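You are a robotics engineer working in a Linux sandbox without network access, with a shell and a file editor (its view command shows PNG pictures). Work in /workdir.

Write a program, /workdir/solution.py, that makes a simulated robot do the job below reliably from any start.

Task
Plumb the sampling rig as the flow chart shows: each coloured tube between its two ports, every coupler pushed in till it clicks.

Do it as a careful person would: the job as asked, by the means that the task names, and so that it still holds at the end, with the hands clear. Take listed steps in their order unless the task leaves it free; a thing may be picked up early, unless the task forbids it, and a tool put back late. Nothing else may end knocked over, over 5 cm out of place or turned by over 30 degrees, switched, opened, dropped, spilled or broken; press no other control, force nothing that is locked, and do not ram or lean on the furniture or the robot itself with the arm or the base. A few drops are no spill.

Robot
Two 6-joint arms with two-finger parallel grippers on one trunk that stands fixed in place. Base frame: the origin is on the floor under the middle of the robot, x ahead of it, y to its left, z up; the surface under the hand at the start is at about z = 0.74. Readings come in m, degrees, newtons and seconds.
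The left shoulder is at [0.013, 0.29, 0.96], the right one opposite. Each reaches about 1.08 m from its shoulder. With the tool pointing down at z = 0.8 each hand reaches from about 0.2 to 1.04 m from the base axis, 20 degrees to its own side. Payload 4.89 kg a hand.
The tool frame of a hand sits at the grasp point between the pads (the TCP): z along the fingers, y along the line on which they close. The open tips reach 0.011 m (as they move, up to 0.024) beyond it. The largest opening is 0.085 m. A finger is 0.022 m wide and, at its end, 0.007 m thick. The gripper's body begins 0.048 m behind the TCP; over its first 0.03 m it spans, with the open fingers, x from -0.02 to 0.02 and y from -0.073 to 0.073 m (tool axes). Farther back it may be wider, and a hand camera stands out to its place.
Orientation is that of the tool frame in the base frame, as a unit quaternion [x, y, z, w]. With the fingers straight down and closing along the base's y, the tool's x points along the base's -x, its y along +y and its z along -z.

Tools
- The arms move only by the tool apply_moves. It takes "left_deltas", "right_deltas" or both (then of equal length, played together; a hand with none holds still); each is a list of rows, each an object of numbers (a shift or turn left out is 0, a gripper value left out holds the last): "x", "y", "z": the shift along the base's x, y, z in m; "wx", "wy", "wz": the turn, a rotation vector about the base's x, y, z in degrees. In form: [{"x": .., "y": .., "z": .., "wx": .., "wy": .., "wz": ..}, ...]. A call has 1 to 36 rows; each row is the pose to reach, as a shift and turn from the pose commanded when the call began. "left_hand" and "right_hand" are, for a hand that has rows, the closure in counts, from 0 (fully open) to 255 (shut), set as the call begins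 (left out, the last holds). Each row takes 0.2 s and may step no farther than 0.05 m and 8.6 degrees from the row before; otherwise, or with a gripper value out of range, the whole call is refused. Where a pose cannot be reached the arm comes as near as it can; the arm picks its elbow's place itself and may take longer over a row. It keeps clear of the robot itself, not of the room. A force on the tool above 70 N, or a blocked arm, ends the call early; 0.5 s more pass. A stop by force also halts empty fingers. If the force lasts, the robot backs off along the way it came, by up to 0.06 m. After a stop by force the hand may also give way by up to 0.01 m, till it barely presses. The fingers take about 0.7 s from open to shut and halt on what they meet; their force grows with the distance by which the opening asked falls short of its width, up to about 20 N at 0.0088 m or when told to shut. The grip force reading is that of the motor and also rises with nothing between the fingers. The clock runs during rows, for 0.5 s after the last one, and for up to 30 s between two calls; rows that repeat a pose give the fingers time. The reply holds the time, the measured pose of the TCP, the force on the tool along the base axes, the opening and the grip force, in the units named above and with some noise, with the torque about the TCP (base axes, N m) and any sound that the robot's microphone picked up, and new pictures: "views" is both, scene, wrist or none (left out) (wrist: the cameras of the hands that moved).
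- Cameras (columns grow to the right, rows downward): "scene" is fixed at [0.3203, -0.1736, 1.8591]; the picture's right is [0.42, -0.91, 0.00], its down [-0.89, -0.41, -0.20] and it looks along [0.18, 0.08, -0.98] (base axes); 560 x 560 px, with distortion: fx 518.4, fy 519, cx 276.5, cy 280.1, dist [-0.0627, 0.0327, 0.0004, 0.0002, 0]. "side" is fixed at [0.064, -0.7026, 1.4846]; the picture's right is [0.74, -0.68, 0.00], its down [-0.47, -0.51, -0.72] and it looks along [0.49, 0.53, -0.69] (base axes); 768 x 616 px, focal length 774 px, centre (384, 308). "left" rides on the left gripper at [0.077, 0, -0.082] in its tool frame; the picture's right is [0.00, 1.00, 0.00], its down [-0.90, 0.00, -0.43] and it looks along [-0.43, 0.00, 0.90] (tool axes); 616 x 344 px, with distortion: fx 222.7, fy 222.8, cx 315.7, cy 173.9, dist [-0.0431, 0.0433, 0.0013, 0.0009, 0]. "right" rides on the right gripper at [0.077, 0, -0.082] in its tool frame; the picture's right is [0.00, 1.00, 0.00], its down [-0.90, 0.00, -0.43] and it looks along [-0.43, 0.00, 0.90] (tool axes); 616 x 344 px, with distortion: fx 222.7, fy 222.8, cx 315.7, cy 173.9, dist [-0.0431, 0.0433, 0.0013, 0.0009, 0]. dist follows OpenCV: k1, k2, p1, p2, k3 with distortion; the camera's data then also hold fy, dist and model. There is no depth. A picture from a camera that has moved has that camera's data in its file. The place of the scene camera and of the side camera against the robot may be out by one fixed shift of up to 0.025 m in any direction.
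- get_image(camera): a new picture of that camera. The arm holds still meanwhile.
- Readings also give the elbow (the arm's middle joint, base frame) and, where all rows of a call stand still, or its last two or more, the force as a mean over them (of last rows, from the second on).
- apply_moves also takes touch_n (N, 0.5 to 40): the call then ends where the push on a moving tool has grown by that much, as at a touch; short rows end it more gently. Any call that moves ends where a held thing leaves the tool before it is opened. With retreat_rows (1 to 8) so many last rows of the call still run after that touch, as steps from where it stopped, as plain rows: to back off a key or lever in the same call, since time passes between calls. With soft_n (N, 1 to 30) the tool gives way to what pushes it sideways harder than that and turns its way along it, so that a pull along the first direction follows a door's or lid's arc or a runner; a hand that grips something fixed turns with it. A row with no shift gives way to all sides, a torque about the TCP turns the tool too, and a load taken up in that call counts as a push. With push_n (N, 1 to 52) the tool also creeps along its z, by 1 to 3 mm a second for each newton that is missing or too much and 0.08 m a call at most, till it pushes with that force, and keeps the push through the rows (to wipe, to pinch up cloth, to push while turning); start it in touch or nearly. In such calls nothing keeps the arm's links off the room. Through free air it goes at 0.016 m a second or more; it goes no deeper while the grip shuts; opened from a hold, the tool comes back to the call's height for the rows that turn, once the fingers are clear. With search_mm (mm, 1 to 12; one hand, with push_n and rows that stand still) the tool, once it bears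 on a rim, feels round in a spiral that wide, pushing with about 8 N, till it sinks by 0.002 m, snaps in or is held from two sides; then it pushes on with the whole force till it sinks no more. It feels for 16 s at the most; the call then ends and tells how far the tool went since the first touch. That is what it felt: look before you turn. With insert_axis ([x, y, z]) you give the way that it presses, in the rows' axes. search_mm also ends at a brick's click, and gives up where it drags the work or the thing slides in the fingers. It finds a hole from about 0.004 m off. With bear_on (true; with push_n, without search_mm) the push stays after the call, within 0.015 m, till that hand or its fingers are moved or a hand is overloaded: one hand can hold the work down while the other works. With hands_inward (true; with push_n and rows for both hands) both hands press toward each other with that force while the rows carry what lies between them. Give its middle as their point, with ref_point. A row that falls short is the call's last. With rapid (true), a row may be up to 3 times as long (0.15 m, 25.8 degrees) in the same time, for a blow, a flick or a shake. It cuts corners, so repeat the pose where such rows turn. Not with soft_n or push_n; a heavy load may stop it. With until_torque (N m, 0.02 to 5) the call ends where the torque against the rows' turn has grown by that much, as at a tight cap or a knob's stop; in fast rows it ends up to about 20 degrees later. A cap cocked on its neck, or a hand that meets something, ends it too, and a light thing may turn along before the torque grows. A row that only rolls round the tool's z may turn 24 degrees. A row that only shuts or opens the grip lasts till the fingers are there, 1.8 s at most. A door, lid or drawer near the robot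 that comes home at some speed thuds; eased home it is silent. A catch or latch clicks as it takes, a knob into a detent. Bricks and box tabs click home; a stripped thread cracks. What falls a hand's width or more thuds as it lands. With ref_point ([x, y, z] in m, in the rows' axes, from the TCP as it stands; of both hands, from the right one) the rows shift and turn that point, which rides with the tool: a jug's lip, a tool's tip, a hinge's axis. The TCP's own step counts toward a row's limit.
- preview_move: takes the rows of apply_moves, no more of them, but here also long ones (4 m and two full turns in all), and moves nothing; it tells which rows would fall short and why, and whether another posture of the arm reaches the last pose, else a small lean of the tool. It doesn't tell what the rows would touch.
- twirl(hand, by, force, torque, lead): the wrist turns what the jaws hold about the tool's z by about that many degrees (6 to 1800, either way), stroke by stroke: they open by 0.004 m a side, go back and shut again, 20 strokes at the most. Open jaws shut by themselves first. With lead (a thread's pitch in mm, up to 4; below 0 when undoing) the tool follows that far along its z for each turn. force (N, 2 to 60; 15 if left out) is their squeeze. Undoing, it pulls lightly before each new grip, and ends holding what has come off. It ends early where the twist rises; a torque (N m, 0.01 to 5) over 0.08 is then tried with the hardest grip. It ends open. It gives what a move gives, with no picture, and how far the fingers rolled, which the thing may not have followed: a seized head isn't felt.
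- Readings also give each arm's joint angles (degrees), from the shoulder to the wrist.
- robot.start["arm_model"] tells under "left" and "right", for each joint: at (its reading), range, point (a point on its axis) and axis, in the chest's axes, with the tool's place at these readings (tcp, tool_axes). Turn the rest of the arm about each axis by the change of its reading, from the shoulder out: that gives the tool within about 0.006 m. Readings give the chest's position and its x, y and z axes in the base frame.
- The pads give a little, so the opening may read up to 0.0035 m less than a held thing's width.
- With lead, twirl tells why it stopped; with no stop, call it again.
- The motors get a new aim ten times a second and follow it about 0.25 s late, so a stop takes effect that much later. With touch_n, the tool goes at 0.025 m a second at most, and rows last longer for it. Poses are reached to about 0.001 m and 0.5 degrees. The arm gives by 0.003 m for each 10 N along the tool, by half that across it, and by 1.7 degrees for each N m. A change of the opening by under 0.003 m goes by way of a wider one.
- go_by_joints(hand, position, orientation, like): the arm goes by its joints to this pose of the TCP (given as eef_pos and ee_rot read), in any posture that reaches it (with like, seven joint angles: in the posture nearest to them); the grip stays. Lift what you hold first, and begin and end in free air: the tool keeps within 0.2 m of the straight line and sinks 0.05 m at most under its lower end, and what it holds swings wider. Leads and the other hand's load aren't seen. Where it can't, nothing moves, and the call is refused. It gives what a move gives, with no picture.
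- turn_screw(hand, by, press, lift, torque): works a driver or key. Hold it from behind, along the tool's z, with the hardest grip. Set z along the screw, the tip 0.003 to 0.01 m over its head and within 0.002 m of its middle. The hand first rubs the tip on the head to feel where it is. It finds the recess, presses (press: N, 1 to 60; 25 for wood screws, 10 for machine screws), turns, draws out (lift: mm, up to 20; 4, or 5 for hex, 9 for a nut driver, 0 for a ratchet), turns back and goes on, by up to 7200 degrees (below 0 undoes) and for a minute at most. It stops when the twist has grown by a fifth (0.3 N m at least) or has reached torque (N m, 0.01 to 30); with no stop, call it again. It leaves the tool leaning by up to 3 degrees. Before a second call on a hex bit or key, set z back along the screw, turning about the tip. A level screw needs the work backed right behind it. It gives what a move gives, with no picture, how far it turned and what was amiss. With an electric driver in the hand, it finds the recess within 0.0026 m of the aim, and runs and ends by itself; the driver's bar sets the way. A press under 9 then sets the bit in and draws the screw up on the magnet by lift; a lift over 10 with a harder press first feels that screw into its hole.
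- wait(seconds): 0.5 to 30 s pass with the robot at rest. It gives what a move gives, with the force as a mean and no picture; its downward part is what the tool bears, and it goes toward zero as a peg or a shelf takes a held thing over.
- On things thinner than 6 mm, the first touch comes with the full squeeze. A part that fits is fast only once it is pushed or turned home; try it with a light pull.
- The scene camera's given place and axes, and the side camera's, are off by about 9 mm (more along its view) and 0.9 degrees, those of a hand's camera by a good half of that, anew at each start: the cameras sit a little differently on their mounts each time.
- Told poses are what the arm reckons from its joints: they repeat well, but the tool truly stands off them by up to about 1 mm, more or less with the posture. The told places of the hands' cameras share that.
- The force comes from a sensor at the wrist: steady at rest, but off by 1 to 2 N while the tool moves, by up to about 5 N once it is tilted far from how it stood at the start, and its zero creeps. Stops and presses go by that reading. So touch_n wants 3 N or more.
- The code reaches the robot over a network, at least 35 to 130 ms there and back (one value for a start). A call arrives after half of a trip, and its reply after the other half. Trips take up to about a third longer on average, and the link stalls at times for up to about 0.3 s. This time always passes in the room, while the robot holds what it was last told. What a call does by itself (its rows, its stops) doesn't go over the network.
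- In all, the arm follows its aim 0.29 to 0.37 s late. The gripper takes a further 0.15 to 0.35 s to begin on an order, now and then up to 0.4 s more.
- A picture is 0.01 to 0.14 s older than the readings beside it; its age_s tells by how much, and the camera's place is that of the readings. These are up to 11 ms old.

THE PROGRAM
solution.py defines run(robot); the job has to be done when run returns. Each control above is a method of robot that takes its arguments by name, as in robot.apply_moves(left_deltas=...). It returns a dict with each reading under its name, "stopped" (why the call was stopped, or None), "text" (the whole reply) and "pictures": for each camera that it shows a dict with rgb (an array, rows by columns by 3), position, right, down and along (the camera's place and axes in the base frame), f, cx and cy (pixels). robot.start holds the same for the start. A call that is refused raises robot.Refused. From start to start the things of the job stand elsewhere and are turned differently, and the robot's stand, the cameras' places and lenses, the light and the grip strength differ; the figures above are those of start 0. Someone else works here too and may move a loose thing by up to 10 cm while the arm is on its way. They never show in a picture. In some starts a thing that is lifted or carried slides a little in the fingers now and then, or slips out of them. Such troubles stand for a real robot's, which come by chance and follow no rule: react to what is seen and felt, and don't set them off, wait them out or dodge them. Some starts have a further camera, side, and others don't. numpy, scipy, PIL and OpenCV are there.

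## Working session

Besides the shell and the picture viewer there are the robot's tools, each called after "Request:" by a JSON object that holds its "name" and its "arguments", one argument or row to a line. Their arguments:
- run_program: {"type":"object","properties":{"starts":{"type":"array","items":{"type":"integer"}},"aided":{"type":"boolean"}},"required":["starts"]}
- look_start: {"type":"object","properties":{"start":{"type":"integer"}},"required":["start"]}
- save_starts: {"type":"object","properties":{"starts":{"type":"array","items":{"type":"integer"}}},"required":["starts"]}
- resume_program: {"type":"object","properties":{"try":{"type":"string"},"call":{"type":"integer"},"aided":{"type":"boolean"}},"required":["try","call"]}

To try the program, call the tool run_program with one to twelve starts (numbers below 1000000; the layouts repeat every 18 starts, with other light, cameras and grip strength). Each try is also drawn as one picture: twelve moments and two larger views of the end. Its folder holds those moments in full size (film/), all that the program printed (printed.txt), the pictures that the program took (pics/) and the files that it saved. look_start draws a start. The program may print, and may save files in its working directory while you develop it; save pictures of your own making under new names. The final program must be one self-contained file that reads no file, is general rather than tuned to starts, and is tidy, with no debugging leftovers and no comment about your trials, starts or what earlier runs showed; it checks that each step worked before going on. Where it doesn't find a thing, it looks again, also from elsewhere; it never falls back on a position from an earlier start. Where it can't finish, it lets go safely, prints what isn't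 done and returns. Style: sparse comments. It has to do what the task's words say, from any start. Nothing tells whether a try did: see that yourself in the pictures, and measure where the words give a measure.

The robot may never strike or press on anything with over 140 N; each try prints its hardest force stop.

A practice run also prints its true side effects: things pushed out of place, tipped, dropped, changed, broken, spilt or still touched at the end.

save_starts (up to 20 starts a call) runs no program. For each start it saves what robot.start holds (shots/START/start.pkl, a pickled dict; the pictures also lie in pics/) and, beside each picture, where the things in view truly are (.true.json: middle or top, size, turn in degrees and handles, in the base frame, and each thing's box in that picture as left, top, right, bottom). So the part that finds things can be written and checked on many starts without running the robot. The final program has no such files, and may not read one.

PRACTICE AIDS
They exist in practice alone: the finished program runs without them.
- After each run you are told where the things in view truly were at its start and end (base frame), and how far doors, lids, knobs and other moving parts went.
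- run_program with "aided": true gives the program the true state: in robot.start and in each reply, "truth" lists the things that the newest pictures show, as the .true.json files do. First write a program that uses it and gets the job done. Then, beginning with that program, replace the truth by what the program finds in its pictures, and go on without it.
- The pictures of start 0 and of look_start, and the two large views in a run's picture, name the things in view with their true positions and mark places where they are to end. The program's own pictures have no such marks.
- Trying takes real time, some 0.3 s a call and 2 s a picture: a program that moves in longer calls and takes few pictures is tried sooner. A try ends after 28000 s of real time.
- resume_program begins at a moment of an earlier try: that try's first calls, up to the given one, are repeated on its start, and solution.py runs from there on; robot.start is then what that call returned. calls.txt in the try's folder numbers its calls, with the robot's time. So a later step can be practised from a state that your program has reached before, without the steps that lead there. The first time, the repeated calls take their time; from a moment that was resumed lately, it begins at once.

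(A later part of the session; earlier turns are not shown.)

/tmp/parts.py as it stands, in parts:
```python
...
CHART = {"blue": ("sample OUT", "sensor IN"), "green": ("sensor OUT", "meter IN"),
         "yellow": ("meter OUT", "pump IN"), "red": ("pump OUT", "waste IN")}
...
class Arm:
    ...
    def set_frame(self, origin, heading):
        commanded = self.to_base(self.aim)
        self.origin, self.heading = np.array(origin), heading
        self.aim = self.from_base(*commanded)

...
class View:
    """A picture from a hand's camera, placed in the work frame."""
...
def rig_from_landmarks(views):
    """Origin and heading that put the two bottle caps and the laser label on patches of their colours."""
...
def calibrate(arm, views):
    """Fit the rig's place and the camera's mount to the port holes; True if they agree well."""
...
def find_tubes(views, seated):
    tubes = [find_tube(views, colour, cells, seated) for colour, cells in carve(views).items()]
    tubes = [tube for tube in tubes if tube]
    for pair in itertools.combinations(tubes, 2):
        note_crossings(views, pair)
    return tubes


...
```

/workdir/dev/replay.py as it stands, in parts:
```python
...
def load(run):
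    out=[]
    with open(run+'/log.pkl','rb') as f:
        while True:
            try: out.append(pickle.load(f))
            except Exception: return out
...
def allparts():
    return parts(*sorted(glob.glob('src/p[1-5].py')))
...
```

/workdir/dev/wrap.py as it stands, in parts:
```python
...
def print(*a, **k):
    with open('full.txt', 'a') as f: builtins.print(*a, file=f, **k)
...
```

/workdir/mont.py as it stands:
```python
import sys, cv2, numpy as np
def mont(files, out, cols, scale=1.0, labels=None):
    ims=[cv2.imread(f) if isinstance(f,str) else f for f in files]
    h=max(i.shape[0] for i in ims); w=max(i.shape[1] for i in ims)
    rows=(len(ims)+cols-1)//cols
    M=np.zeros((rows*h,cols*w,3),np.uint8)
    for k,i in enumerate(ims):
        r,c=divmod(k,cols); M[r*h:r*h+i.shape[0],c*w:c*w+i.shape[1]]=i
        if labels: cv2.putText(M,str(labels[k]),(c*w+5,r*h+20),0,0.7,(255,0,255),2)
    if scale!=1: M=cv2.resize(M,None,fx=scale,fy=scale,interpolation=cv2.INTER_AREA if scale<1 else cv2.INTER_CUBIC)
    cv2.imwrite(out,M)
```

Request:
{"name": "run_program", "arguments": {
  "starts": [90000,126019,162056,198093,234130,270167,306204,342241,378278]
}}

```text
start 90000: the program ran to its end; ended at 448 s after 275 calls; force stops 0; side effects: none; picture: runs/021_start90000/film.png
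truly, at the start (base frame, m): blue tube middle [0.449, 0.186, 0.743]; blue tube coupler middle [0.414, 0.346, 0.747], turned 20.0 degrees; blue tube coupler middle [0.497, 0.03, 0.747], turned 18.0 degrees; green tube middle [0.556, -0.013, 0.743]; green tube coupler middle [0.559, 0.15, 0.747], turned 5.0 degrees; green tube coupler middle [0.566, -0.176, 0.747], turned 5.0 degrees; yellow tube middle [0.644, -0.382, 0.743]; yellow tube coupler middle [0.648, -0.219, 0.747], turned 0.0 degrees; yellow tube coupler middle [0.628, -0.544, 0.747], turned 0.0 degrees; red tube middle [0.496, -0.385, 0.743]; red tube coupler middle [0.485, -0.222, 0.747], turned 5.0 degrees; red tube coupler middle [0.494, -0.548, 0.747], turned 6.0 degrees
truly, at the end (base frame, m): blue tube middle [0.582, 0.086, 0.778]; blue tube coupler middle [0.664, 0.162, 0.785], turned -105.0 degrees; blue tube coupler middle [0.664, 0.01, 0.785], turned -92.0 degrees; green tube middle [0.58, 0.001, 0.774]; green tube coupler middle [0.664, 0.07, 0.785], turned 126.0 degrees; green tube coupler middle [0.664, -0.07, 0.785], turned -90.0 degrees; yellow tube middle [0.58, -0.2, 0.775]; yellow tube coupler middle [0.664, -0.13, 0.785], turned -80.0 degrees; yellow tube coupler middle [0.664, -0.27, 0.785], turned 72.0 degrees; red tube middle [0.581, -0.286, 0.778]; red tube coupler middle [0.664, -0.21, 0.785], turned 99.0 degrees; red tube coupler middle [0.664, -0.362, 0.785], turned -59.0 degrees
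All four tubes are plugged in.

start 126019: the program ran to its end; ended at 410 s after 254 calls; force stops 0; side effects: none; picture: runs/021_start126019/film.png
truly, at the start (base frame, m): blue tube middle [0.441, 0.319, 0.743]; blue tube coupler middle [0.439, 0.482, 0.747], turned 8.0 degrees; blue tube coupler middle [0.456, 0.156, 0.747], turned 7.0 degrees; green tube middle [0.567, 0.359, 0.743]; green tube coupler middle [0.511, 0.512, 0.747], turned 26.0 degrees; green tube coupler middle [0.636, 0.211, 0.747], turned 26.0 degrees; yellow tube middle [0.579, -0.088, 0.743]; yellow tube coupler middle [0.512, 0.061, 0.747], turned 25.0 degrees; yellow tube coupler middle [0.633, -0.242, 0.747], turned 25.0 degrees; red tube middle [0.469, -0.18, 0.743]; red tube coupler middle [0.482, -0.017, 0.747], turned -3.0 degrees; red tube coupler middle [0.443, -0.341, 0.747], turned -3.0 degrees
truly, at the end (base frame, m): blue tube middle [0.582, 0.286, 0.778]; blue tube coupler middle [0.664, 0.362, 0.785], turned 93.0 degrees; blue tube coupler middle [0.664, 0.21, 0.785], turned -89.0 degrees; green tube middle [0.58, 0.202, 0.774]; green tube coupler middle [0.664, 0.27, 0.785], turned 78.0 degrees; green tube coupler middle [0.664, 0.13, 0.785], turned -88.0 degrees; yellow tube middle [0.58, 0.0, 0.776]; yellow tube coupler middle [0.664, 0.07, 0.785], turned -79.0 degrees; yellow tube coupler middle [0.664, -0.071, 0.785], turned -87.0 degrees; red tube middle [0.581, -0.086, 0.778]; red tube coupler middle [0.664, -0.01, 0.785], turned 130.0 degrees; red tube coupler middle [0.664, -0.162, 0.785], turned -50.0 degrees
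All four tubes are plugged in.

start 162056: the program ran to its end; ended at 444 s after 273 calls; force stops 0; side effects: none; picture: runs/021_start162056/film.png
truly, at the start (base frame, m): blue tube middle [0.338, 0.236, 0.743]; blue tube coupler middle [0.357, 0.398, 0.747], turned 0.0 degrees; blue tube coupler middle [0.332, 0.073, 0.747], turned -1.0 degrees; green tube middle [0.518, 0.222, 0.743]; green tube coupler middle [0.527, 0.385, 0.747], turned 3.0 degrees; green tube coupler middle [0.523, 0.059, 0.747], turned 3.0 degrees; yellow tube middle [0.453, -0.161, 0.743]; yellow tube coupler middle [0.449, 0.003, 0.747], turned 0.0 degrees; yellow tube coupler middle [0.469, -0.323, 0.747], turned 19.0 degrees; red tube middle [0.393, -0.277, 0.743]; red tube coupler middle [0.332, -0.126, 0.747], turned 21.0 degrees; red tube coupler middle [0.443, -0.432, 0.747], turned 23.0 degrees; sealed tubing carton middle [0.975, 0.43, 0.77], turned -83.0 degrees
truly, at the end (base frame, m): blue tube middle [0.482, 0.186, 0.778]; blue tube coupler middle [0.564, 0.262, 0.785], turned -123.0 degrees; blue tube coupler middle [0.564, 0.11, 0.785], turned -10.0 degrees; green tube middle [0.48, 0.101, 0.774]; green tube coupler middle [0.564, 0.17, 0.785], turned 21.0 degrees; green tube coupler middle [0.564, 0.03, 0.785], turned -90.0 degrees; yellow tube middle [0.48, -0.1, 0.776]; yellow tube coupler middle [0.564, -0.03, 0.785], turned 106.0 degrees; yellow tube coupler middle [0.564, -0.17, 0.785], turned -168.0 degrees; red tube middle [0.481, -0.186, 0.778]; red tube coupler middle [0.563, -0.11, 0.785], turned -142.0 degrees; red tube coupler middle [0.564, -0.262, 0.785], turned -77.0 degrees
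All four tubes are plugged in.

start 198093: the program ran to its end; ended at 546 s after 356 calls; force stops 0; side effects: none; picture: runs/021_start198093/film.png
truly, at the start (base frame, m): blue tube middle [0.564, 0.252, 0.743]; blue tube coupler middle [0.534, 0.413, 0.747], turned 18.0 degrees; blue tube coupler middle [0.606, 0.095, 0.747], turned 16.0 degrees; green tube middle [0.556, 0.141, 0.745]; green tube coupler middle [0.588, 0.301, 0.747], turned -99.0 degrees; green tube coupler middle [0.543, -0.021, 0.747], turned 8.0 degrees; yellow tube middle [0.621, -0.343, 0.743]; yellow tube coupler middle [0.596, -0.182, 0.747], turned 10.0 degrees; yellow tube coupler middle [0.628, -0.506, 0.747], turned 4.0 degrees; red tube middle [0.595, -0.394, 0.745]; red tube coupler middle [0.657, -0.243, 0.747], turned -114.0 degrees; red tube coupler middle [0.526, -0.542, 0.747], turned -12.0 degrees; flow chart middle [0.936, -0.172, 0.873], turned -98.0 degrees
truly, at the end (base frame, m): blue tube middle [0.581, 0.137, 0.778]; blue tube coupler middle [0.664, 0.212, 0.785], turned 46.0 degrees; blue tube coupler middle [0.664, 0.06, 0.785], turned -91.0 degrees; green tube middle [0.58, 0.05, 0.775]; green tube coupler middle [0.664, 0.12, 0.785], turned -94.0 degrees; green tube coupler middle [0.664, -0.02, 0.785], turned 36.0 degrees; yellow tube middle [0.58, -0.15, 0.777]; yellow tube coupler middle [0.664, -0.08, 0.785], turned 132.0 degrees; yellow tube coupler middle [0.664, -0.22, 0.785], turned 44.0 degrees; red tube middle [0.581, -0.235, 0.781]; red tube coupler middle [0.664, -0.16, 0.785], turned 92.0 degrees; red tube coupler middle [0.664, -0.312, 0.785], turned -12.0 degrees
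All four tubes are plugged in.

start 234130: the program ran to its end; ended at 431 s after 274 calls; force stops 0; side effects: none; picture: runs/021_start234130/film.png
truly, at the start (base frame, m): blue tube middle [0.43, 0.318, 0.743]; blue tube coupler middle [0.377, 0.472, 0.747], turned 26.0 degrees; blue tube coupler middle [0.494, 0.168, 0.747], turned 25.0 degrees; green tube middle [0.512, 0.262, 0.743]; green tube coupler middle [0.479, 0.422, 0.747], turned 18.0 degrees; green tube coupler middle [0.557, 0.105, 0.747], turned 17.0 degrees; yellow tube middle [0.387, -0.128, 0.743]; yellow tube coupler middle [0.357, 0.032, 0.747], turned 12.0 degrees; yellow tube coupler middle [0.404, -0.291, 0.747], turned 12.0 degrees; red tube middle [0.478, -0.258, 0.743]; red tube coupler middle [0.485, -0.095, 0.747], turned -2.0 degrees; red tube coupler middle [0.457, -0.42, 0.747], turned -1.0 degrees; flow chart middle [0.82, -0.008, 0.873], turned -86.0 degrees
truly, at the end (base frame, m): blue tube middle [0.481, 0.186, 0.774]; blue tube coupler middle [0.564, 0.262, 0.785], turned -89.0 degrees; blue tube coupler middle [0.564, 0.11, 0.785], turned -89.0 degrees; green tube middle [0.482, 0.102, 0.77]; green tube coupler middle [0.564, 0.17, 0.785], turned 151.0 degrees; green tube coupler middle [0.564, 0.03, 0.785], turned -89.0 degrees; yellow tube middle [0.479, -0.099, 0.779]; yellow tube coupler middle [0.564, -0.03, 0.785], turned -167.0 degrees; yellow tube coupler middle [0.564, -0.17, 0.785], turned -42.0 degrees; red tube middle [0.481, -0.186, 0.776]; red tube coupler middle [0.564, -0.11, 0.785], turned -91.0 degrees; red tube coupler middle [0.564, -0.262, 0.785], turned 15.0 degrees
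All four tubes are plugged in.

start 270167: the program ran to its end; ended at 479 s after 295 calls; force stops 0; side effects: none; picture: runs/021_start270167/film.png
truly, at the start (base frame, m): blue tube middle [0.331, 0.308, 0.743]; blue tube coupler middle [0.368, 0.467, 0.747], turned -6.0 degrees; blue tube coupler middle [0.307, 0.147, 0.747], turned -7.0 degrees; green tube middle [0.477, 0.288, 0.743]; green tube coupler middle [0.432, 0.444, 0.747], turned 22.0 degrees; green tube coupler middle [0.535, 0.135, 0.747], turned 22.0 degrees; yellow tube middle [0.56, -0.219, 0.743]; yellow tube coupler middle [0.553, -0.056, 0.747], turned 9.0 degrees; yellow tube coupler middle [0.562, -0.383, 0.747], turned 13.0 degrees; red tube middle [0.383, -0.037, 0.743]; red tube coupler middle [0.401, 0.126, 0.747], turned -5.0 degrees; red tube coupler middle [0.353, -0.197, 0.747], turned -4.0 degrees; flow chart middle [0.782, -0.003, 0.873], turned -100.0 degrees; sealed tubing carton middle [0.975, 0.48, 0.77], turned -83.0 degrees
truly, at the end (base frame, m): blue tube middle [0.482, 0.237, 0.777]; blue tube coupler middle [0.564, 0.312, 0.785], turned 32.0 degrees; blue tube coupler middle [0.564, 0.16, 0.785], turned -89.0 degrees; green tube middle [0.48, 0.15, 0.773]; green tube coupler middle [0.564, 0.22, 0.785], turned -94.0 degrees; green tube coupler middle [0.564, 0.08, 0.785], turned -137.0 degrees; yellow tube middle [0.48, -0.049, 0.776]; yellow tube coupler middle [0.564, 0.02, 0.785], turned -105.0 degrees; yellow tube coupler middle [0.564, -0.12, 0.785], turned 87.0 degrees; red tube middle [0.481, -0.135, 0.779]; red tube coupler middle [0.564, -0.06, 0.785], turned -164.0 degrees; red tube coupler middle [0.564, -0.212,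 0.785], turned -63.0 degrees
All four tubes are plugged in.

start 306204: the program ran to its end; ended at 431 s after 274 calls; force stops 0; side effects: none; picture: runs/021_start306204/film.png
truly, at the start (base frame, m): blue tube middle [0.435, 0.299, 0.743]; blue tube coupler middle [0.505, 0.447, 0.747], turned -18.0 degrees; blue tube coupler middle [0.378, 0.146, 0.747], turned -19.0 degrees; green tube middle [0.497, 0.151, 0.743]; green tube coupler middle [0.55, 0.306, 0.747], turned -13.0 degrees; green tube coupler middle [0.457, -0.007, 0.747], turned -13.0 degrees; yellow tube middle [0.467, -0.323, 0.743]; yellow tube coupler middle [0.499, -0.163, 0.747], turned -10.0 degrees; yellow tube coupler middle [0.422, -0.48, 0.747], turned -10.0 degrees; red tube middle [0.348, -0.238, 0.743]; red tube coupler middle [0.341, -0.075, 0.747], turned 3.0 degrees; red tube coupler middle [0.341, -0.401, 0.747], turned 4.0 degrees; flow chart middle [0.809, 0.021, 0.873], turned -101.0 degrees
truly, at the end (base frame, m): blue tube middle [0.482, 0.136, 0.778]; blue tube coupler middle [0.564, 0.212, 0.785], turned -98.0 degrees; blue tube coupler middle [0.564, 0.06, 0.785], turned 142.0 degrees; green tube middle [0.48, 0.05, 0.774]; green tube coupler middle [0.564, 0.12, 0.785], turned -91.0 degrees; green tube coupler middle [0.564, -0.02, 0.785], turned 76.0 degrees; yellow tube middle [0.48, -0.15, 0.776]; yellow tube coupler middle [0.564, -0.08, 0.785], turned -109.0 degrees; yellow tube coupler middle [0.564, -0.22, 0.785], turned -78.0 degrees; red tube middle [0.481, -0.236, 0.779]; red tube coupler middle [0.564, -0.16, 0.785], turned 176.0 degrees; red tube coupler middle [0.564, -0.312, 0.785], turned -59.0 degrees
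All four tubes are plugged in.

start 342241: the program ran to its end; ended at 445 s after 274 calls; force stops 0; side effects: none; picture: runs/021_start342241/film.png
truly, at the start (base frame, m): blue tube middle [0.308, 0.155, 0.743]; blue tube coupler middle [0.334, 0.316, 0.747], turned -2.0 degrees; blue tube coupler middle [0.293, -0.008, 0.747], turned -4.0 degrees; green tube middle [0.477, 0.149, 0.743]; green tube coupler middle [0.455, 0.31, 0.747], turned 14.0 degrees; green tube coupler middle [0.514, -0.01, 0.747], turned 14.0 degrees; yellow tube middle [0.384, -0.2, 0.743]; yellow tube coupler middle [0.375, -0.037, 0.747], turned 4.0 degrees; yellow tube coupler middle [0.379, -0.363, 0.747], turned 4.0 degrees; red tube middle [0.431, -0.306, 0.743]; red tube coupler middle [0.481, -0.151, 0.747], turned -17.0 degrees; red tube coupler middle [0.368, -0.457, 0.747], turned -16.0 degrees; flow chart middle [0.847, 0.037, 0.873], turned -81.0 degrees; sealed tubing carton middle [0.925, 0.38, 0.77], turned -83.0 degrees
truly, at the end (base frame, m): blue tube middle [0.431, 0.137, 0.778]; blue tube coupler middle [0.514, 0.212, 0.785], turned -99.0 degrees; blue tube coupler middle [0.514, 0.06, 0.785], turned -4.0 degrees; green tube middle [0.43, 0.052, 0.773]; green tube coupler middle [0.514, 0.12, 0.785], turned -157.0 degrees; green tube coupler middle [0.514, -0.02, 0.785], turned -92.0 degrees; yellow tube middle [0.429, -0.15, 0.775]; yellow tube coupler middle [0.513, -0.08, 0.785], turned 111.0 degrees; yellow tube coupler middle [0.514, -0.22, 0.785], turned -177.0 degrees; red tube middle [0.431, -0.236, 0.777]; red tube coupler middle [0.514, -0.16, 0.785], turned -127.0 degrees; red tube coupler middle [0.514, -0.312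, 0.785], turned -177.0 degrees
All four tubes are plugged in.

start 378278: the program ran to its end; ended at 450 s after 274 calls; force stops 0; side effects: none; picture: runs/021_start378278/film.png
truly, at the start (base frame, m): blue tube middle [0.527, 0.15, 0.743]; blue tube coupler middle [0.535, 0.313, 0.747], turned 4.0 degrees; blue tube coupler middle [0.531, -0.013, 0.747], turned 3.0 degrees; green tube middle [0.356, 0.055, 0.743]; green tube coupler middle [0.368, 0.218, 0.747], turned 2.0 degrees; green tube coupler middle [0.358, -0.108, 0.747], turned 2.0 degrees; yellow tube middle [0.381, -0.196, 0.743]; yellow tube coupler middle [0.377, -0.032, 0.747], turned 3.0 degrees; yellow tube coupler middle [0.372, -0.358, 0.747], turned 3.0 degrees; red tube middle [0.474, -0.32, 0.743]; red tube coupler middle [0.523, -0.164, 0.747], turned -16.0 degrees; red tube coupler middle [0.412, -0.471, 0.747], turned -16.0 degrees; flow chart middle [0.934, 0.002, 0.873], turned -94.0 degrees
truly, at the end (base frame, m): blue tube middle [0.532, 0.137, 0.773]; blue tube coupler middle [0.614, 0.212, 0.784], turned 26.0 degrees; blue tube coupler middle [0.614, 0.06, 0.785], turned -90.0 degrees; green tube middle [0.53, 0.051, 0.777]; green tube coupler middle [0.614, 0.12, 0.785], turned 53.0 degrees; green tube coupler middle [0.614, -0.02, 0.785], turned 17.0 degrees; yellow tube middle [0.529, -0.15, 0.776]; yellow tube coupler middle [0.614, -0.08, 0.785], turned 9.0 degrees; yellow tube coupler middle [0.614, -0.22, 0.784], turned 168.0 degrees; red tube middle [0.532, -0.236, 0.774]; red tube coupler middle [0.614, -0.16, 0.785], turned -93.0 degrees; red tube coupler middle [0.614, -0.312, 0.785], turned -177.0 degrees
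All four tubes are plugged in.
```

Request:
{"name": "run_program", "arguments": {
  "starts": [414315,450352,486389,522426,558463,594500,630537,666574,702611]
}}

```text
start 414315: the program ran to its end; ended at 468 s after 295 calls; force stops 0; side effects: none; picture: runs/022_start414315/film.png
truly, at the start (base frame, m): blue tube middle [0.431, 0.315, 0.745]; blue tube coupler middle [0.436, 0.478, 0.747], turned 5.0 degrees; blue tube coupler middle [0.454, 0.155, 0.747], turned -1.0 degrees; green tube middle [0.422, 0.247, 0.743]; green tube coupler middle [0.482, 0.398, 0.747], turned -15.0 degrees; green tube coupler middle [0.391, 0.088, 0.747], turned -1.0 degrees; yellow tube middle [0.471, -0.278, 0.743]; yellow tube coupler middle [0.435, -0.119, 0.747], turned 14.0 degrees; yellow tube coupler middle [0.493, -0.44, 0.747], turned 14.0 degrees; red tube middle [0.358, -0.225, 0.743]; red tube coupler middle [0.314, -0.068, 0.747], turned 17.0 degrees; red tube coupler middle [0.388, -0.386, 0.747], turned 17.0 degrees; flow chart middle [0.819, 0.009, 0.873], turned -80.0 degrees
truly, at the end (base frame, m): blue tube middle [0.431, 0.186, 0.778]; blue tube coupler middle [0.514, 0.262, 0.785], turned -92.0 degrees; blue tube coupler middle [0.514, 0.11, 0.785], turned -18.0 degrees; green tube middle [0.43, 0.1, 0.775]; green tube coupler middle [0.514, 0.17, 0.785], turned 137.0 degrees; green tube coupler middle [0.514, 0.03, 0.785], turned -87.0 degrees; yellow tube middle [0.43, -0.1, 0.775]; yellow tube coupler middle [0.514, -0.03, 0.785], turned 79.0 degrees; yellow tube coupler middle [0.514, -0.17, 0.785], turned -30.0 degrees; red tube middle [0.431, -0.186, 0.779]; red tube coupler middle [0.514, -0.11, 0.785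], turned -126.0 degrees; red tube coupler middle [0.514, -0.262, 0.785], turned -82.0 degrees
All four tubes are plugged in.

start 450352: the program ran to its end; ended at 497 s after 316 calls; force stops 0; side effects: none; picture: runs/022_start450352/film.png
truly, at the start (base frame, m): blue tube middle [0.338, 0.27, 0.743]; blue tube coupler middle [0.338, 0.433, 0.747], turned 7.0 degrees; blue tube coupler middle [0.35, 0.107, 0.747], turned 6.0 degrees; green tube middle [0.481, 0.212, 0.743]; green tube coupler middle [0.475, 0.376, 0.747], turned 8.0 degrees; green tube coupler middle [0.501, 0.051, 0.747], turned 8.0 degrees; yellow tube middle [0.417, -0.251, 0.743]; yellow tube coupler middle [0.468, -0.097, 0.747], turned -16.0 degrees; yellow tube coupler middle [0.353, -0.402, 0.747], turned -16.0 degrees; red tube middle [0.389, -0.208, 0.745]; red tube coupler middle [0.34, -0.052, 0.747], turned 27.0 degrees; red tube coupler middle [0.443, -0.362, 0.747], turned -63.0 degrees; flow chart middle [0.764, -0.03, 0.873], turned -78.0 degrees
truly, at the end (base frame, m): blue tube middle [0.432, 0.187, 0.778]; blue tube coupler middle [0.514, 0.262, 0.785], turned -88.0 degrees; blue tube coupler middle [0.514, 0.11, 0.785], turned -14.0 degrees; green tube middle [0.43, 0.102, 0.774]; green tube coupler middle [0.514, 0.17, 0.785], turned 91.0 degrees; green tube coupler middle [0.514, 0.03, 0.785], turned -90.0 degrees; yellow tube middle [0.43, -0.099, 0.775]; yellow tube coupler middle [0.514, -0.03, 0.785], turned -78.0 degrees; yellow tube coupler middle [0.514, -0.17, 0.785], turned 54.0 degrees; red tube middle [0.431, -0.186, 0.777]; red tube coupler middle [0.514, -0.11, 0.785], turned -42.0 degrees; red tube coupler middle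 [0.514, -0.262, 0.785], turned -90.0 degrees
All four tubes are plugged in.

start 486389: the program ran to its end; ended at 480 s after 296 calls; force stops 0; side effects: none; picture: runs/022_start486389/film.png
truly, at the start (base frame, m): blue tube middle [0.294, 0.193, 0.743]; blue tube coupler middle [0.298, 0.356, 0.747], turned 6.0 degrees; blue tube coupler middle [0.304, 0.03, 0.747], turned 5.0 degrees; green tube middle [0.456, 0.09, 0.743]; green tube coupler middle [0.441, 0.252, 0.747], turned 12.0 degrees; green tube coupler middle [0.485, -0.071, 0.747], turned 11.0 degrees; yellow tube middle [0.547, -0.126, 0.743]; yellow tube coupler middle [0.55, 0.037, 0.747], turned 0.0 degrees; yellow tube coupler middle [0.532, -0.288, 0.747], turned 0.0 degrees; red tube middle [0.336, -0.161, 0.743]; red tube coupler middle [0.35, 0.002, 0.747], turned -4.0 degrees; red tube coupler middle [0.308, -0.322, 0.747], turned -3.0 degrees
truly, at the end (base frame, m): blue tube middle [0.481, 0.186, 0.779]; blue tube coupler middle [0.564, 0.262, 0.785], turned -128.0 degrees; blue tube coupler middle [0.564, 0.11, 0.785], turned 73.0 degrees; green tube middle [0.48, 0.101, 0.775]; green tube coupler middle [0.564, 0.17, 0.785], turned 130.0 degrees; green tube coupler middle [0.564, 0.03, 0.785], turned -90.0 degrees; yellow tube middle [0.479, -0.1, 0.776]; yellow tube coupler middle [0.564, -0.03, 0.785], turned 151.0 degrees; yellow tube coupler middle [0.564, -0.17, 0.785], turned -12.0 degrees; red tube middle [0.481, -0.185, 0.778]; red tube coupler middle [0.564, -0.109, 0.785], turned 122.0 degrees; red tube coupler middle [0.564, -0.262, 0.785], turned -67.0 degrees
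All four tubes are plugged in.

start 522426: the program ran to its end; ended at 475 s after 317 calls; force stops 0; side effects: none; picture: runs/022_start522426/film.png
truly, at the start (base frame, m): blue tube middle [0.475, 0.356, 0.745]; blue tube coupler middle [0.459, 0.51, 0.747], turned 2.0 degrees; blue tube coupler middle [0.571, 0.235, 0.747], turned -35.0 degrees; green tube middle [0.496, 0.29, 0.743]; green tube coupler middle [0.538, 0.447, 0.747], turned -7.0 degrees; green tube coupler middle [0.473, 0.129, 0.747], turned -3.0 degrees; yellow tube middle [0.537, -0.189, 0.743]; yellow tube coupler middle [0.566, -0.029, 0.747], turned -9.0 degrees; yellow tube coupler middle [0.495, -0.347, 0.747], turned -9.0 degrees; red tube middle [0.432, -0.154, 0.743]; red tube coupler middle [0.421, 0.009, 0.747], turned 5.0 degrees; red tube coupler middle [0.429, -0.317, 0.747], turned 6.0 degrees; flow chart middle [0.864, 0.073, 0.873], turned -77.0 degrees
truly, at the end (base frame, m): blue tube middle [0.532, 0.237, 0.777]; blue tube coupler middle [0.614, 0.312, 0.785], turned 27.0 degrees; blue tube coupler middle [0.614, 0.16, 0.785], turned 94.0 degrees; green tube middle [0.53, 0.151, 0.774]; green tube coupler middle [0.614, 0.22, 0.785], turned -89.0 degrees; green tube coupler middle [0.614, 0.08, 0.785], turned -142.0 degrees; yellow tube middle [0.53, -0.05, 0.775]; yellow tube coupler middle [0.614, 0.02, 0.785], turned 29.0 degrees; yellow tube coupler middle [0.614, -0.12, 0.785], turned 78.0 degrees; red tube middle [0.531, -0.135, 0.778]; red tube coupler middle [0.614, -0.059, 0.785], turned -135.0 degrees; red tube coupler middle [0.614, -0.212, 0.785], turned 73.0 degrees
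All four tubes are plugged in.

start 558463: the program ran to its end; ended at 518 s after 315 calls; force stops 0; side effects: none; picture: runs/022_start558463/film.png
truly, at the start (base frame, m): blue tube middle [0.406, 0.057, 0.743]; blue tube coupler middle [0.416, 0.219, 0.747], turned 4.0 degrees; blue tube coupler middle [0.409, -0.106, 0.747], turned 2.0 degrees; green tube middle [0.61, 0.147, 0.743]; green tube coupler middle [0.571, 0.305, 0.747], turned 20.0 degrees; green tube coupler middle [0.662, -0.008, 0.747], turned 20.0 degrees; yellow tube middle [0.639, -0.28, 0.743]; yellow tube coupler middle [0.575, -0.13, 0.747], turned 27.0 degrees; yellow tube coupler middle [0.691, -0.435, 0.747], turned 25.0 degrees; red tube middle [0.568, -0.359, 0.744]; red tube coupler middle [0.621, -0.205, 0.752], turned 33.0 degrees; red tube coupler middle [0.505, -0.51, 0.747], turned -12.0 degrees; flow chart middle [0.907, 0.024, 0.873], turned -102.0 degrees
truly, at the end (base frame, m): blue tube middle [0.581, 0.136, 0.778]; blue tube coupler middle [0.664, 0.212, 0.785], turned -173.0 degrees; blue tube coupler middle [0.664, 0.06, 0.785], turned -79.0 degrees; green tube middle [0.58, 0.051, 0.775]; green tube coupler middle [0.664, 0.12, 0.785], turned -98.0 degrees; green tube coupler middle [0.664, -0.02, 0.785], turned -89.0 degrees; yellow tube middle [0.58, -0.15, 0.775]; yellow tube coupler middle [0.664, -0.08, 0.785], turned 37.0 degrees; yellow tube coupler middle [0.664, -0.22, 0.785], turned 80.0 degrees; red tube middle [0.581, -0.236, 0.778]; red tube coupler middle [0.664, -0.16, 0.785], turned 113.0 degrees; red tube coupler middle [0.664, -0.312, 0.785], turned -67.0 degrees
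All four tubes are plugged in.

start 594500: the program ran to its end; ended at 408 s after 254 calls; force stops 0; side effects: none; picture: runs/022_start594500/film.png
truly, at the start (base frame, m): blue tube middle [0.483, 0.315, 0.743]; blue tube coupler middle [0.497, 0.477, 0.747], turned 3.0 degrees; blue tube coupler middle [0.483, 0.152, 0.747], turned 1.0 degrees; green tube middle [0.581, 0.233, 0.743]; green tube coupler middle [0.535, 0.39, 0.747], turned 22.0 degrees; green tube coupler middle [0.639, 0.081, 0.747], turned 22.0 degrees; yellow tube middle [0.64, -0.265, 0.743]; yellow tube coupler middle [0.589, -0.11, 0.747], turned 19.0 degrees; yellow tube coupler middle [0.678, -0.424, 0.747], turned 19.0 degrees; red tube middle [0.444, -0.23, 0.743]; red tube coupler middle [0.417, -0.069, 0.747], turned 11.0 degrees; red tube coupler middle [0.458, -0.392, 0.747], turned 11.0 degrees; flow chart middle [0.9, 0.047, 0.873], turned -107.0 degrees
truly, at the end (base frame, m): blue tube middle [0.581, 0.187, 0.778]; blue tube coupler middle [0.664, 0.262, 0.785], turned -93.0 degrees; blue tube coupler middle [0.663, 0.11, 0.785], turned -15.0 degrees; green tube middle [0.58, 0.102, 0.775]; green tube coupler middle [0.664, 0.17, 0.785], turned 36.0 degrees; green tube coupler middle [0.664, 0.03, 0.785], turned -88.0 degrees; yellow tube middle [0.58, -0.099, 0.776]; yellow tube coupler middle [0.664, -0.03, 0.785], turned 96.0 degrees; yellow tube coupler middle [0.664, -0.17, 0.785], turned -89.0 degrees; red tube middle [0.581, -0.186, 0.779]; red tube coupler middle [0.664, -0.11, 0.785], turned 112.0 degrees; red tube coupler middle [0.664, -0.262, 0.785], turned -2.0 degrees
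All four tubes are plugged in.

start 630537: the program ran to its end; ended at 443 s after 274 calls; force stops 0; side effects: none; picture: runs/022_start630537/film.png
truly, at the start (base frame, m): blue tube middle [0.462, 0.219, 0.743]; blue tube coupler middle [0.497, 0.378, 0.747], turned -5.0 degrees; blue tube coupler middle [0.44, 0.057, 0.747], turned -7.0 degrees; green tube middle [0.587, 0.294, 0.743]; green tube coupler middle [0.639, 0.449, 0.747], turned -12.0 degrees; green tube coupler middle [0.548, 0.136, 0.747], turned -12.0 degrees; yellow tube middle [0.624, -0.123, 0.743]; yellow tube coupler middle [0.614, 0.04, 0.747], turned 5.0 degrees; yellow tube coupler middle [0.62, -0.286, 0.747], turned 5.0 degrees; red tube middle [0.436, -0.237, 0.743]; red tube coupler middle [0.426, -0.074, 0.747], turned 5.0 degrees; red tube coupler middle [0.433, -0.4, 0.747], turned 5.0 degrees
truly, at the end (base frame, m): blue tube middle [0.581, 0.187, 0.778]; blue tube coupler middle [0.664, 0.262, 0.785], turned -97.0 degrees; blue tube coupler middle [0.664, 0.11, 0.785], turned -11.0 degrees; green tube middle [0.58, 0.1, 0.775]; green tube coupler middle [0.664, 0.17, 0.785], turned 92.0 degrees; green tube coupler middle [0.664, 0.03, 0.785], turned -88.0 degrees; yellow tube middle [0.58, -0.1, 0.775]; yellow tube coupler middle [0.664, -0.03, 0.785], turned -91.0 degrees; yellow tube coupler middle [0.664, -0.17, 0.785], turned 102.0 degrees; red tube middle [0.581, -0.186, 0.779]; red tube coupler middle [0.664, -0.11, 0.785], turned -120.0 degrees; red tube coupler middle [0.664, -0.262, 0.785], turned -43.0 degrees
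All four tubes are plugged in.

start 666574: the program ran to its end; ended at 379 s after 254 calls; force stops 0; side effects: none; picture: runs/022_start666574/film.png
truly, at the start (base frame, m): blue tube middle [0.481, 0.246, 0.743]; blue tube coupler middle [0.469, 0.409, 0.747], turned 11.0 degrees; blue tube coupler middle [0.506, 0.085, 0.747], turned 10.0 degrees; green tube middle [0.434, 0.164, 0.743]; green tube coupler middle [0.429, 0.327, 0.747], turned 8.0 degrees; green tube coupler middle [0.452, 0.002, 0.747], turned 8.0 degrees; yellow tube middle [0.569, -0.144, 0.743]; yellow tube coupler middle [0.515, 0.01, 0.747], turned 20.0 degrees; yellow tube coupler middle [0.61, -0.302, 0.747], turned 20.0 degrees; red tube middle [0.442, -0.245, 0.743]; red tube coupler middle [0.418, -0.084, 0.747], turned 10.0 degrees; red tube coupler middle [0.452, -0.408, 0.747], turned 10.0 degrees
truly, at the end (base frame, m): blue tube middle [0.532, 0.136, 0.778]; blue tube coupler middle [0.614, 0.212, 0.785], turned -155.0 degrees; blue tube coupler middle [0.614, 0.06, 0.785], turned -88.0 degrees; green tube middle [0.53, 0.05, 0.775]; green tube coupler middle [0.614, 0.12, 0.785], turned -95.0 degrees; green tube coupler middle [0.614, -0.02, 0.785], turned 115.0 degrees; yellow tube middle [0.53, -0.15, 0.776]; yellow tube coupler middle [0.614, -0.08, 0.785], turned 142.0 degrees; yellow tube coupler middle [0.614, -0.22, 0.785], turned -88.0 degrees; red tube middle [0.531, -0.236, 0.779]; red tube coupler middle [0.614, -0.16, 0.785], turned -123.0 degrees; red tube coupler middle [0.614, -0.312, 0.785], turned 37.0 degrees
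All four tubes are plugged in.

start 702611: the program ran to its end; ended at 450 s after 274 calls; force stops 0; side effects: none; picture: runs/022_start702611/film.png
truly, at the start (base frame, m): blue tube middle [0.39, 0.266, 0.743]; blue tube coupler middle [0.398, 0.429, 0.747], turned 5.0 degrees; blue tube coupler middle [0.395, 0.103, 0.747], turned 3.0 degrees; green tube middle [0.563, 0.23, 0.743]; green tube coupler middle [0.606, 0.387, 0.747], turned -9.0 degrees; green tube coupler middle [0.534, 0.069, 0.747], turned -9.0 degrees; yellow tube middle [0.462, -0.144, 0.743]; yellow tube coupler middle [0.494, 0.017, 0.747], turned 3.0 degrees; yellow tube coupler middle [0.448, -0.306, 0.747], turned 10.0 degrees; red tube middle [0.492, -0.118, 0.745]; red tube coupler middle [0.42, 0.026, 0.747], turned -57.0 degrees; red tube coupler middle [0.523, -0.276, 0.747], turned 16.0 degrees; flow chart middle [0.905, 0.022, 0.873], turned -86.0 degrees
truly, at the end (base frame, m): blue tube middle [0.531, 0.236, 0.778]; blue tube coupler middle [0.614, 0.312, 0.785], turned 121.0 degrees; blue tube coupler middle [0.614, 0.16, 0.785], turned -80.0 degrees; green tube middle [0.53, 0.149, 0.774]; green tube coupler middle [0.614, 0.22, 0.785], turned -90.0 degrees; green tube coupler middle [0.614, 0.08, 0.785], turned -98.0 degrees; yellow tube middle [0.53, -0.05, 0.776]; yellow tube coupler middle [0.614, 0.02, 0.785], turned 161.0 degrees; yellow tube coupler middle [0.614, -0.12, 0.785], turned 63.0 degrees; red tube middle [0.531, -0.136, 0.779]; red tube coupler middle [0.614, -0.06, 0.785], turned -130.0 degrees; red tube coupler middle [0.614, -0.212, 0.785], turned 38.0 degrees
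All four tubes are plugged in.
```

```bash
cd /workdir && md5sum solution.py && cat > dev/t20.py <<'E'
import glob,re,sys
for r in sorted(glob.glob('runs/02[12]_*')):
    s=''.join(l.split()[3][0] for l in open(r+'/calls.txt') if l[0].isdigit())
    out=[]
    for x in re.split('p+',s)[1:]:
        body=re.sub('(agg)+$','',x); n=(len(x)-len(body))//3
        out.append('/'.join(str(len(p)) for p in body.split('g')[1:])+('' if n==3 else '+look%d'%n))
    print(r[5:],' '.join(out))
E
python dev/t20.py
```

```text
f053c85e072ca78be9a02f1c9b3ed0ec  solution.py
021_start126019 4/10 4/10 4/10 4/10 4/10 4/10 4/10 4/10
021_start162056 4/10 4/10 4/10 4/10+look6 4/11+look6 4/10 4/10 4/10
021_start198093 8 8 7 4/10 7 4/10 4/10 4/10 4/10 4/10 4/10 7 4/10
021_start234130 4/10 4/10 4/10 7 4/10 4/10 4/10 4/10 4/10
021_start270167 4/10 7 4/10 4/10 4/10 4/11 7 4/10 4/10 4/10
021_start306204 4/10 4/10 4/10 4/10 4/10 7 4/10 4/10 4/10
021_start342241 7 4/10 4/10 4/10 4/10 4/10 4/10 4/10 4/10
021_start378278 4/10 4/10 4/10 4/10 4/10 7 4/10 4/10 4/10
021_start90000 4/10 4/10 4/10 4/10 4/10 8 4/10 4/10 4/10
022_start414315 7 4/10 8 4/10 4/10 4/10 4/10 4/10 4/10 4/10
022_start450352 7 4/10 4/10 4/10 4/10 4/10 8 7 4/11 4/10 4/10
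022_start486389 4/10 4/10 4/10 4/10 7 4/10 7 4/10 4/10 4/10
022_start522426 7 4/11 4/10 4/10 4/10 4/11 8 7 4/10 4/10 4/10
022_start558463 7 4/10 7 4/10 4/10 8 4/10 4/10 4/10 4/10 4/10
022_start594500 4/10 4/10 4/10 4/10 4/10 4/10 4/10 4/10
022_start630537 7 4/10 4/10 4/10 4/10 4/10 4/10 4/10 4/10
022_start666574 4/10 4/10 4/10 4/10 4/10 4/10 4/10 4/10
022_start702611 7 4/10 4/10 4/10 4/10 4/10 4/10 4/10 4/10
```

```bash
cd /workdir && python - <<'E'
import glob,cv2,numpy as np
f=sorted(glob.glob('runs/021_start162056/pics/*.png')); print(len(f),[x.split('/')[-1] for x in f[:6]])
f=[x for x in f if not x.split('/')[-1].startswith('000')]
sel=f[14+8*4:14+8*4+6]; print([x.split('/')[-1] for x in sel])
ims=[cv2.imread(x) for x in sel]
cv2.imwrite('v/b.png',np.vstack([np.hstack(ims[i::2]) for i in (0,1)]))
E
```

```text
100 ['000_left.png', '000_right.png', '000_scene.png', '000_side.png', '002_left.png', '003_right.png']
['163_left.png', '164_right.png', '167_left.png', '168_right.png', '170_left.png', '171_right.png']
```

View /workdir/v/b.png

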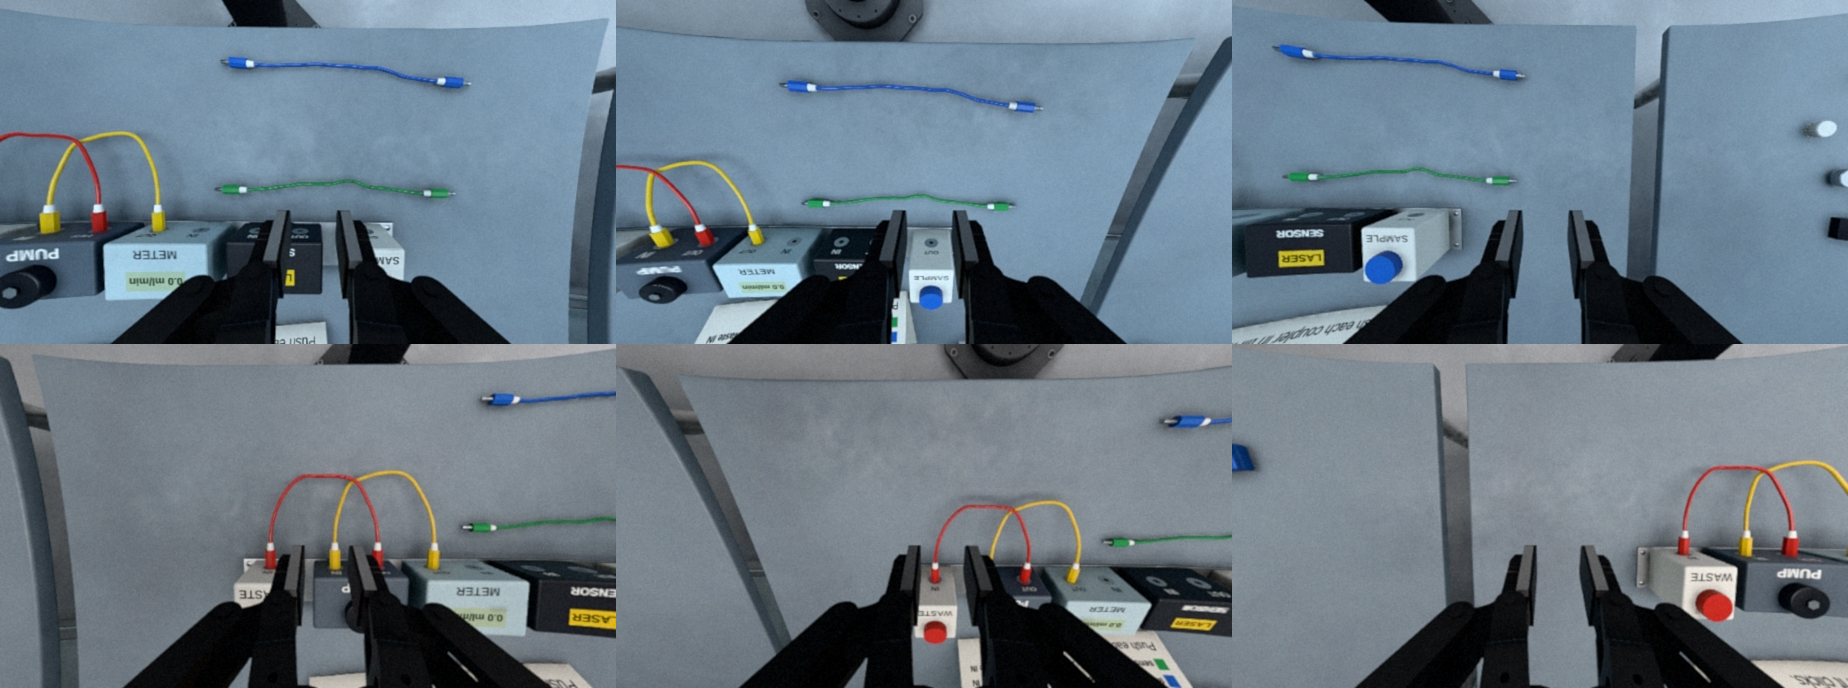

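View /workdir/runs/021_start162056/film.png

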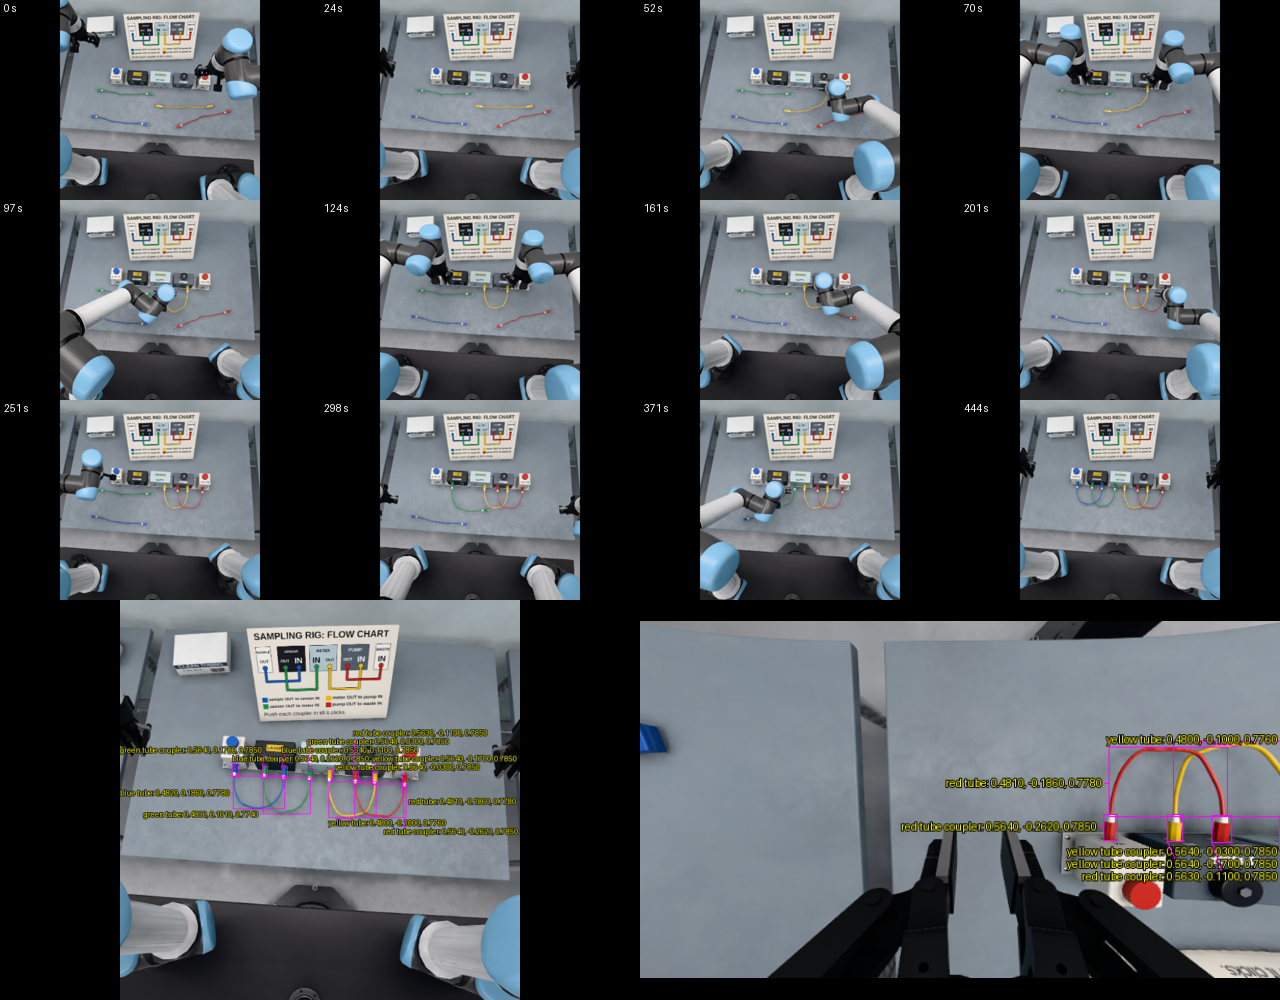

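```bash
cd /workdir && cat runs/021_start162056/pics/163_left.json | tr -d ' \n' | cut -c1-500; echo; cat > dev/t21.py <<'E'
from replay import *
import json,re
S=allparts(); run=sys.argv[1]
st=pickle.load(open('shots/0/start.pkl','rb'))
arms={n:S.Arm(n,st) for n in ('left','right')}
p=st['pictures']['left']; a=arms['left']
A=a.rot.T@np.array([p['right'],p['down'],p['along']]).T; off=a.rot.T@(np.array(p['position'])-a.tcp)
def view(f):
    j=json.load(open(f[:-4]+'.json')); j['rgb']=cv2.imread(f)[...,::-1]; arm=arms[f.split('_')[-1][:-4]]
    u,_,vt=np.linalg.svd(np.array([j['right'],j['down'],j['along']]).T@A.T); arm.rot=u@vt; arm.tcp=np.array(j['position'])-arm.rot@off; arm.opening=0.025
    return S.View(arm,j)
F=[f for f in sorted(glob.glob(run+'/pics/*.png')) if '/000' not in f]
fit=S.rig_from_landmarks([view(f) for f in F[:2]])
for a in arms.values(): a.set_frame([fit[0],fit[1],0.74],fit[2])
V=[view(f) for f in F[2:14]]
for a in arms.values(): S.calibrate(a,[v for v in V if v.arm is a])
seated=set(S.CHART['red']+S.CHART['yellow'])
for a,b,s in ((14,20,set()),(46,52,seated),(46,58,seated),(60,66,seated|{'sensor OUT'})):
    V=[view(f) for f in F[a:b]]; T=S.find_tubes(V,s); print(F[a][-12:],len(V),S.FITS,[(t.colour,bool(t.seen.all())) for t in T])
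V=[view(f) for f in F[46:52]]
ims=[(np.dstack([v.colour['blue'],v.colour['green']+v.colour['yellow'],v.colour['red']+v.colour['yellow']]).clip(0,1)*255).astype(np.uint8) for v in V]
cv2.imwrite('v/b.png',np.vstack([np.hstack(ims[i::2]) for i in (0,1)]))
E
python dev/t21.py runs/021_start162056
```

```text
{"position":[0.4683,0.1902,1.0943],"right":[-0.0012,1.0,-0.0025],"down":[0.9948,0.0015,0.1017],"along":[0.1017,-0.0023,-0.9948],"f":222.7,"cx":315.7,"cy":173.9,"fy":222.8,"dist":[-0.0431,0.0433,0.0013,0.0009,0],"model":"radial","age_s":0.04}

cal left 13 0.34 1.12 [ 5.717e-01  2.000e-04  7.412e-01 -2.513e-01] [-2.97 -0.75  1.17  0.85  0.88 -2.87  5.43  0.52  0.22 -0.04]
cal right 15 0.04 0.32 [ 0.5751 -0.0013  0.7401 -0.0208] [ 0.42 -2.25  0.09  1.08 -4.33  4.3  -1.79  0.01 -0.32 -0.26]
026_left.png 6 {'blue': [0.024, 0.046, 0.28], 'green': [0.031, 0.035, 0.28], 'yellow': [0.012, 0.03, 0.28], 'red': [0.008, 0.033, 0.28]} [('blue', True), ('green', True), ('yellow', True), ('red', True)]
163_left.png 6 {'blue': [0.023, 0.044, 0.28], 'green': [0.037, 0.03, 0.28], 'yellow': [0.28], 'red': [0.28]} [('blue', True), ('green', True), ('yellow', True), ('red', True)]
163_left.png 12 {'blue': [0.02, 0.041, 0.28], 'green': [0.024, 0.038, 0.28], 'yellow': [0.28], 'red': [0.28]} [('blue', True), ('green', True), ('yellow', True), ('red', True)]
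206_left.png 6 {'blue': [0.023, 0.047, 0.28], 'green': [0.036, 0.28], 'yellow': [0.28], 'red': [0.28]} [('blue', True), ('green', True), ('yellow', True), ('red', True)]
```

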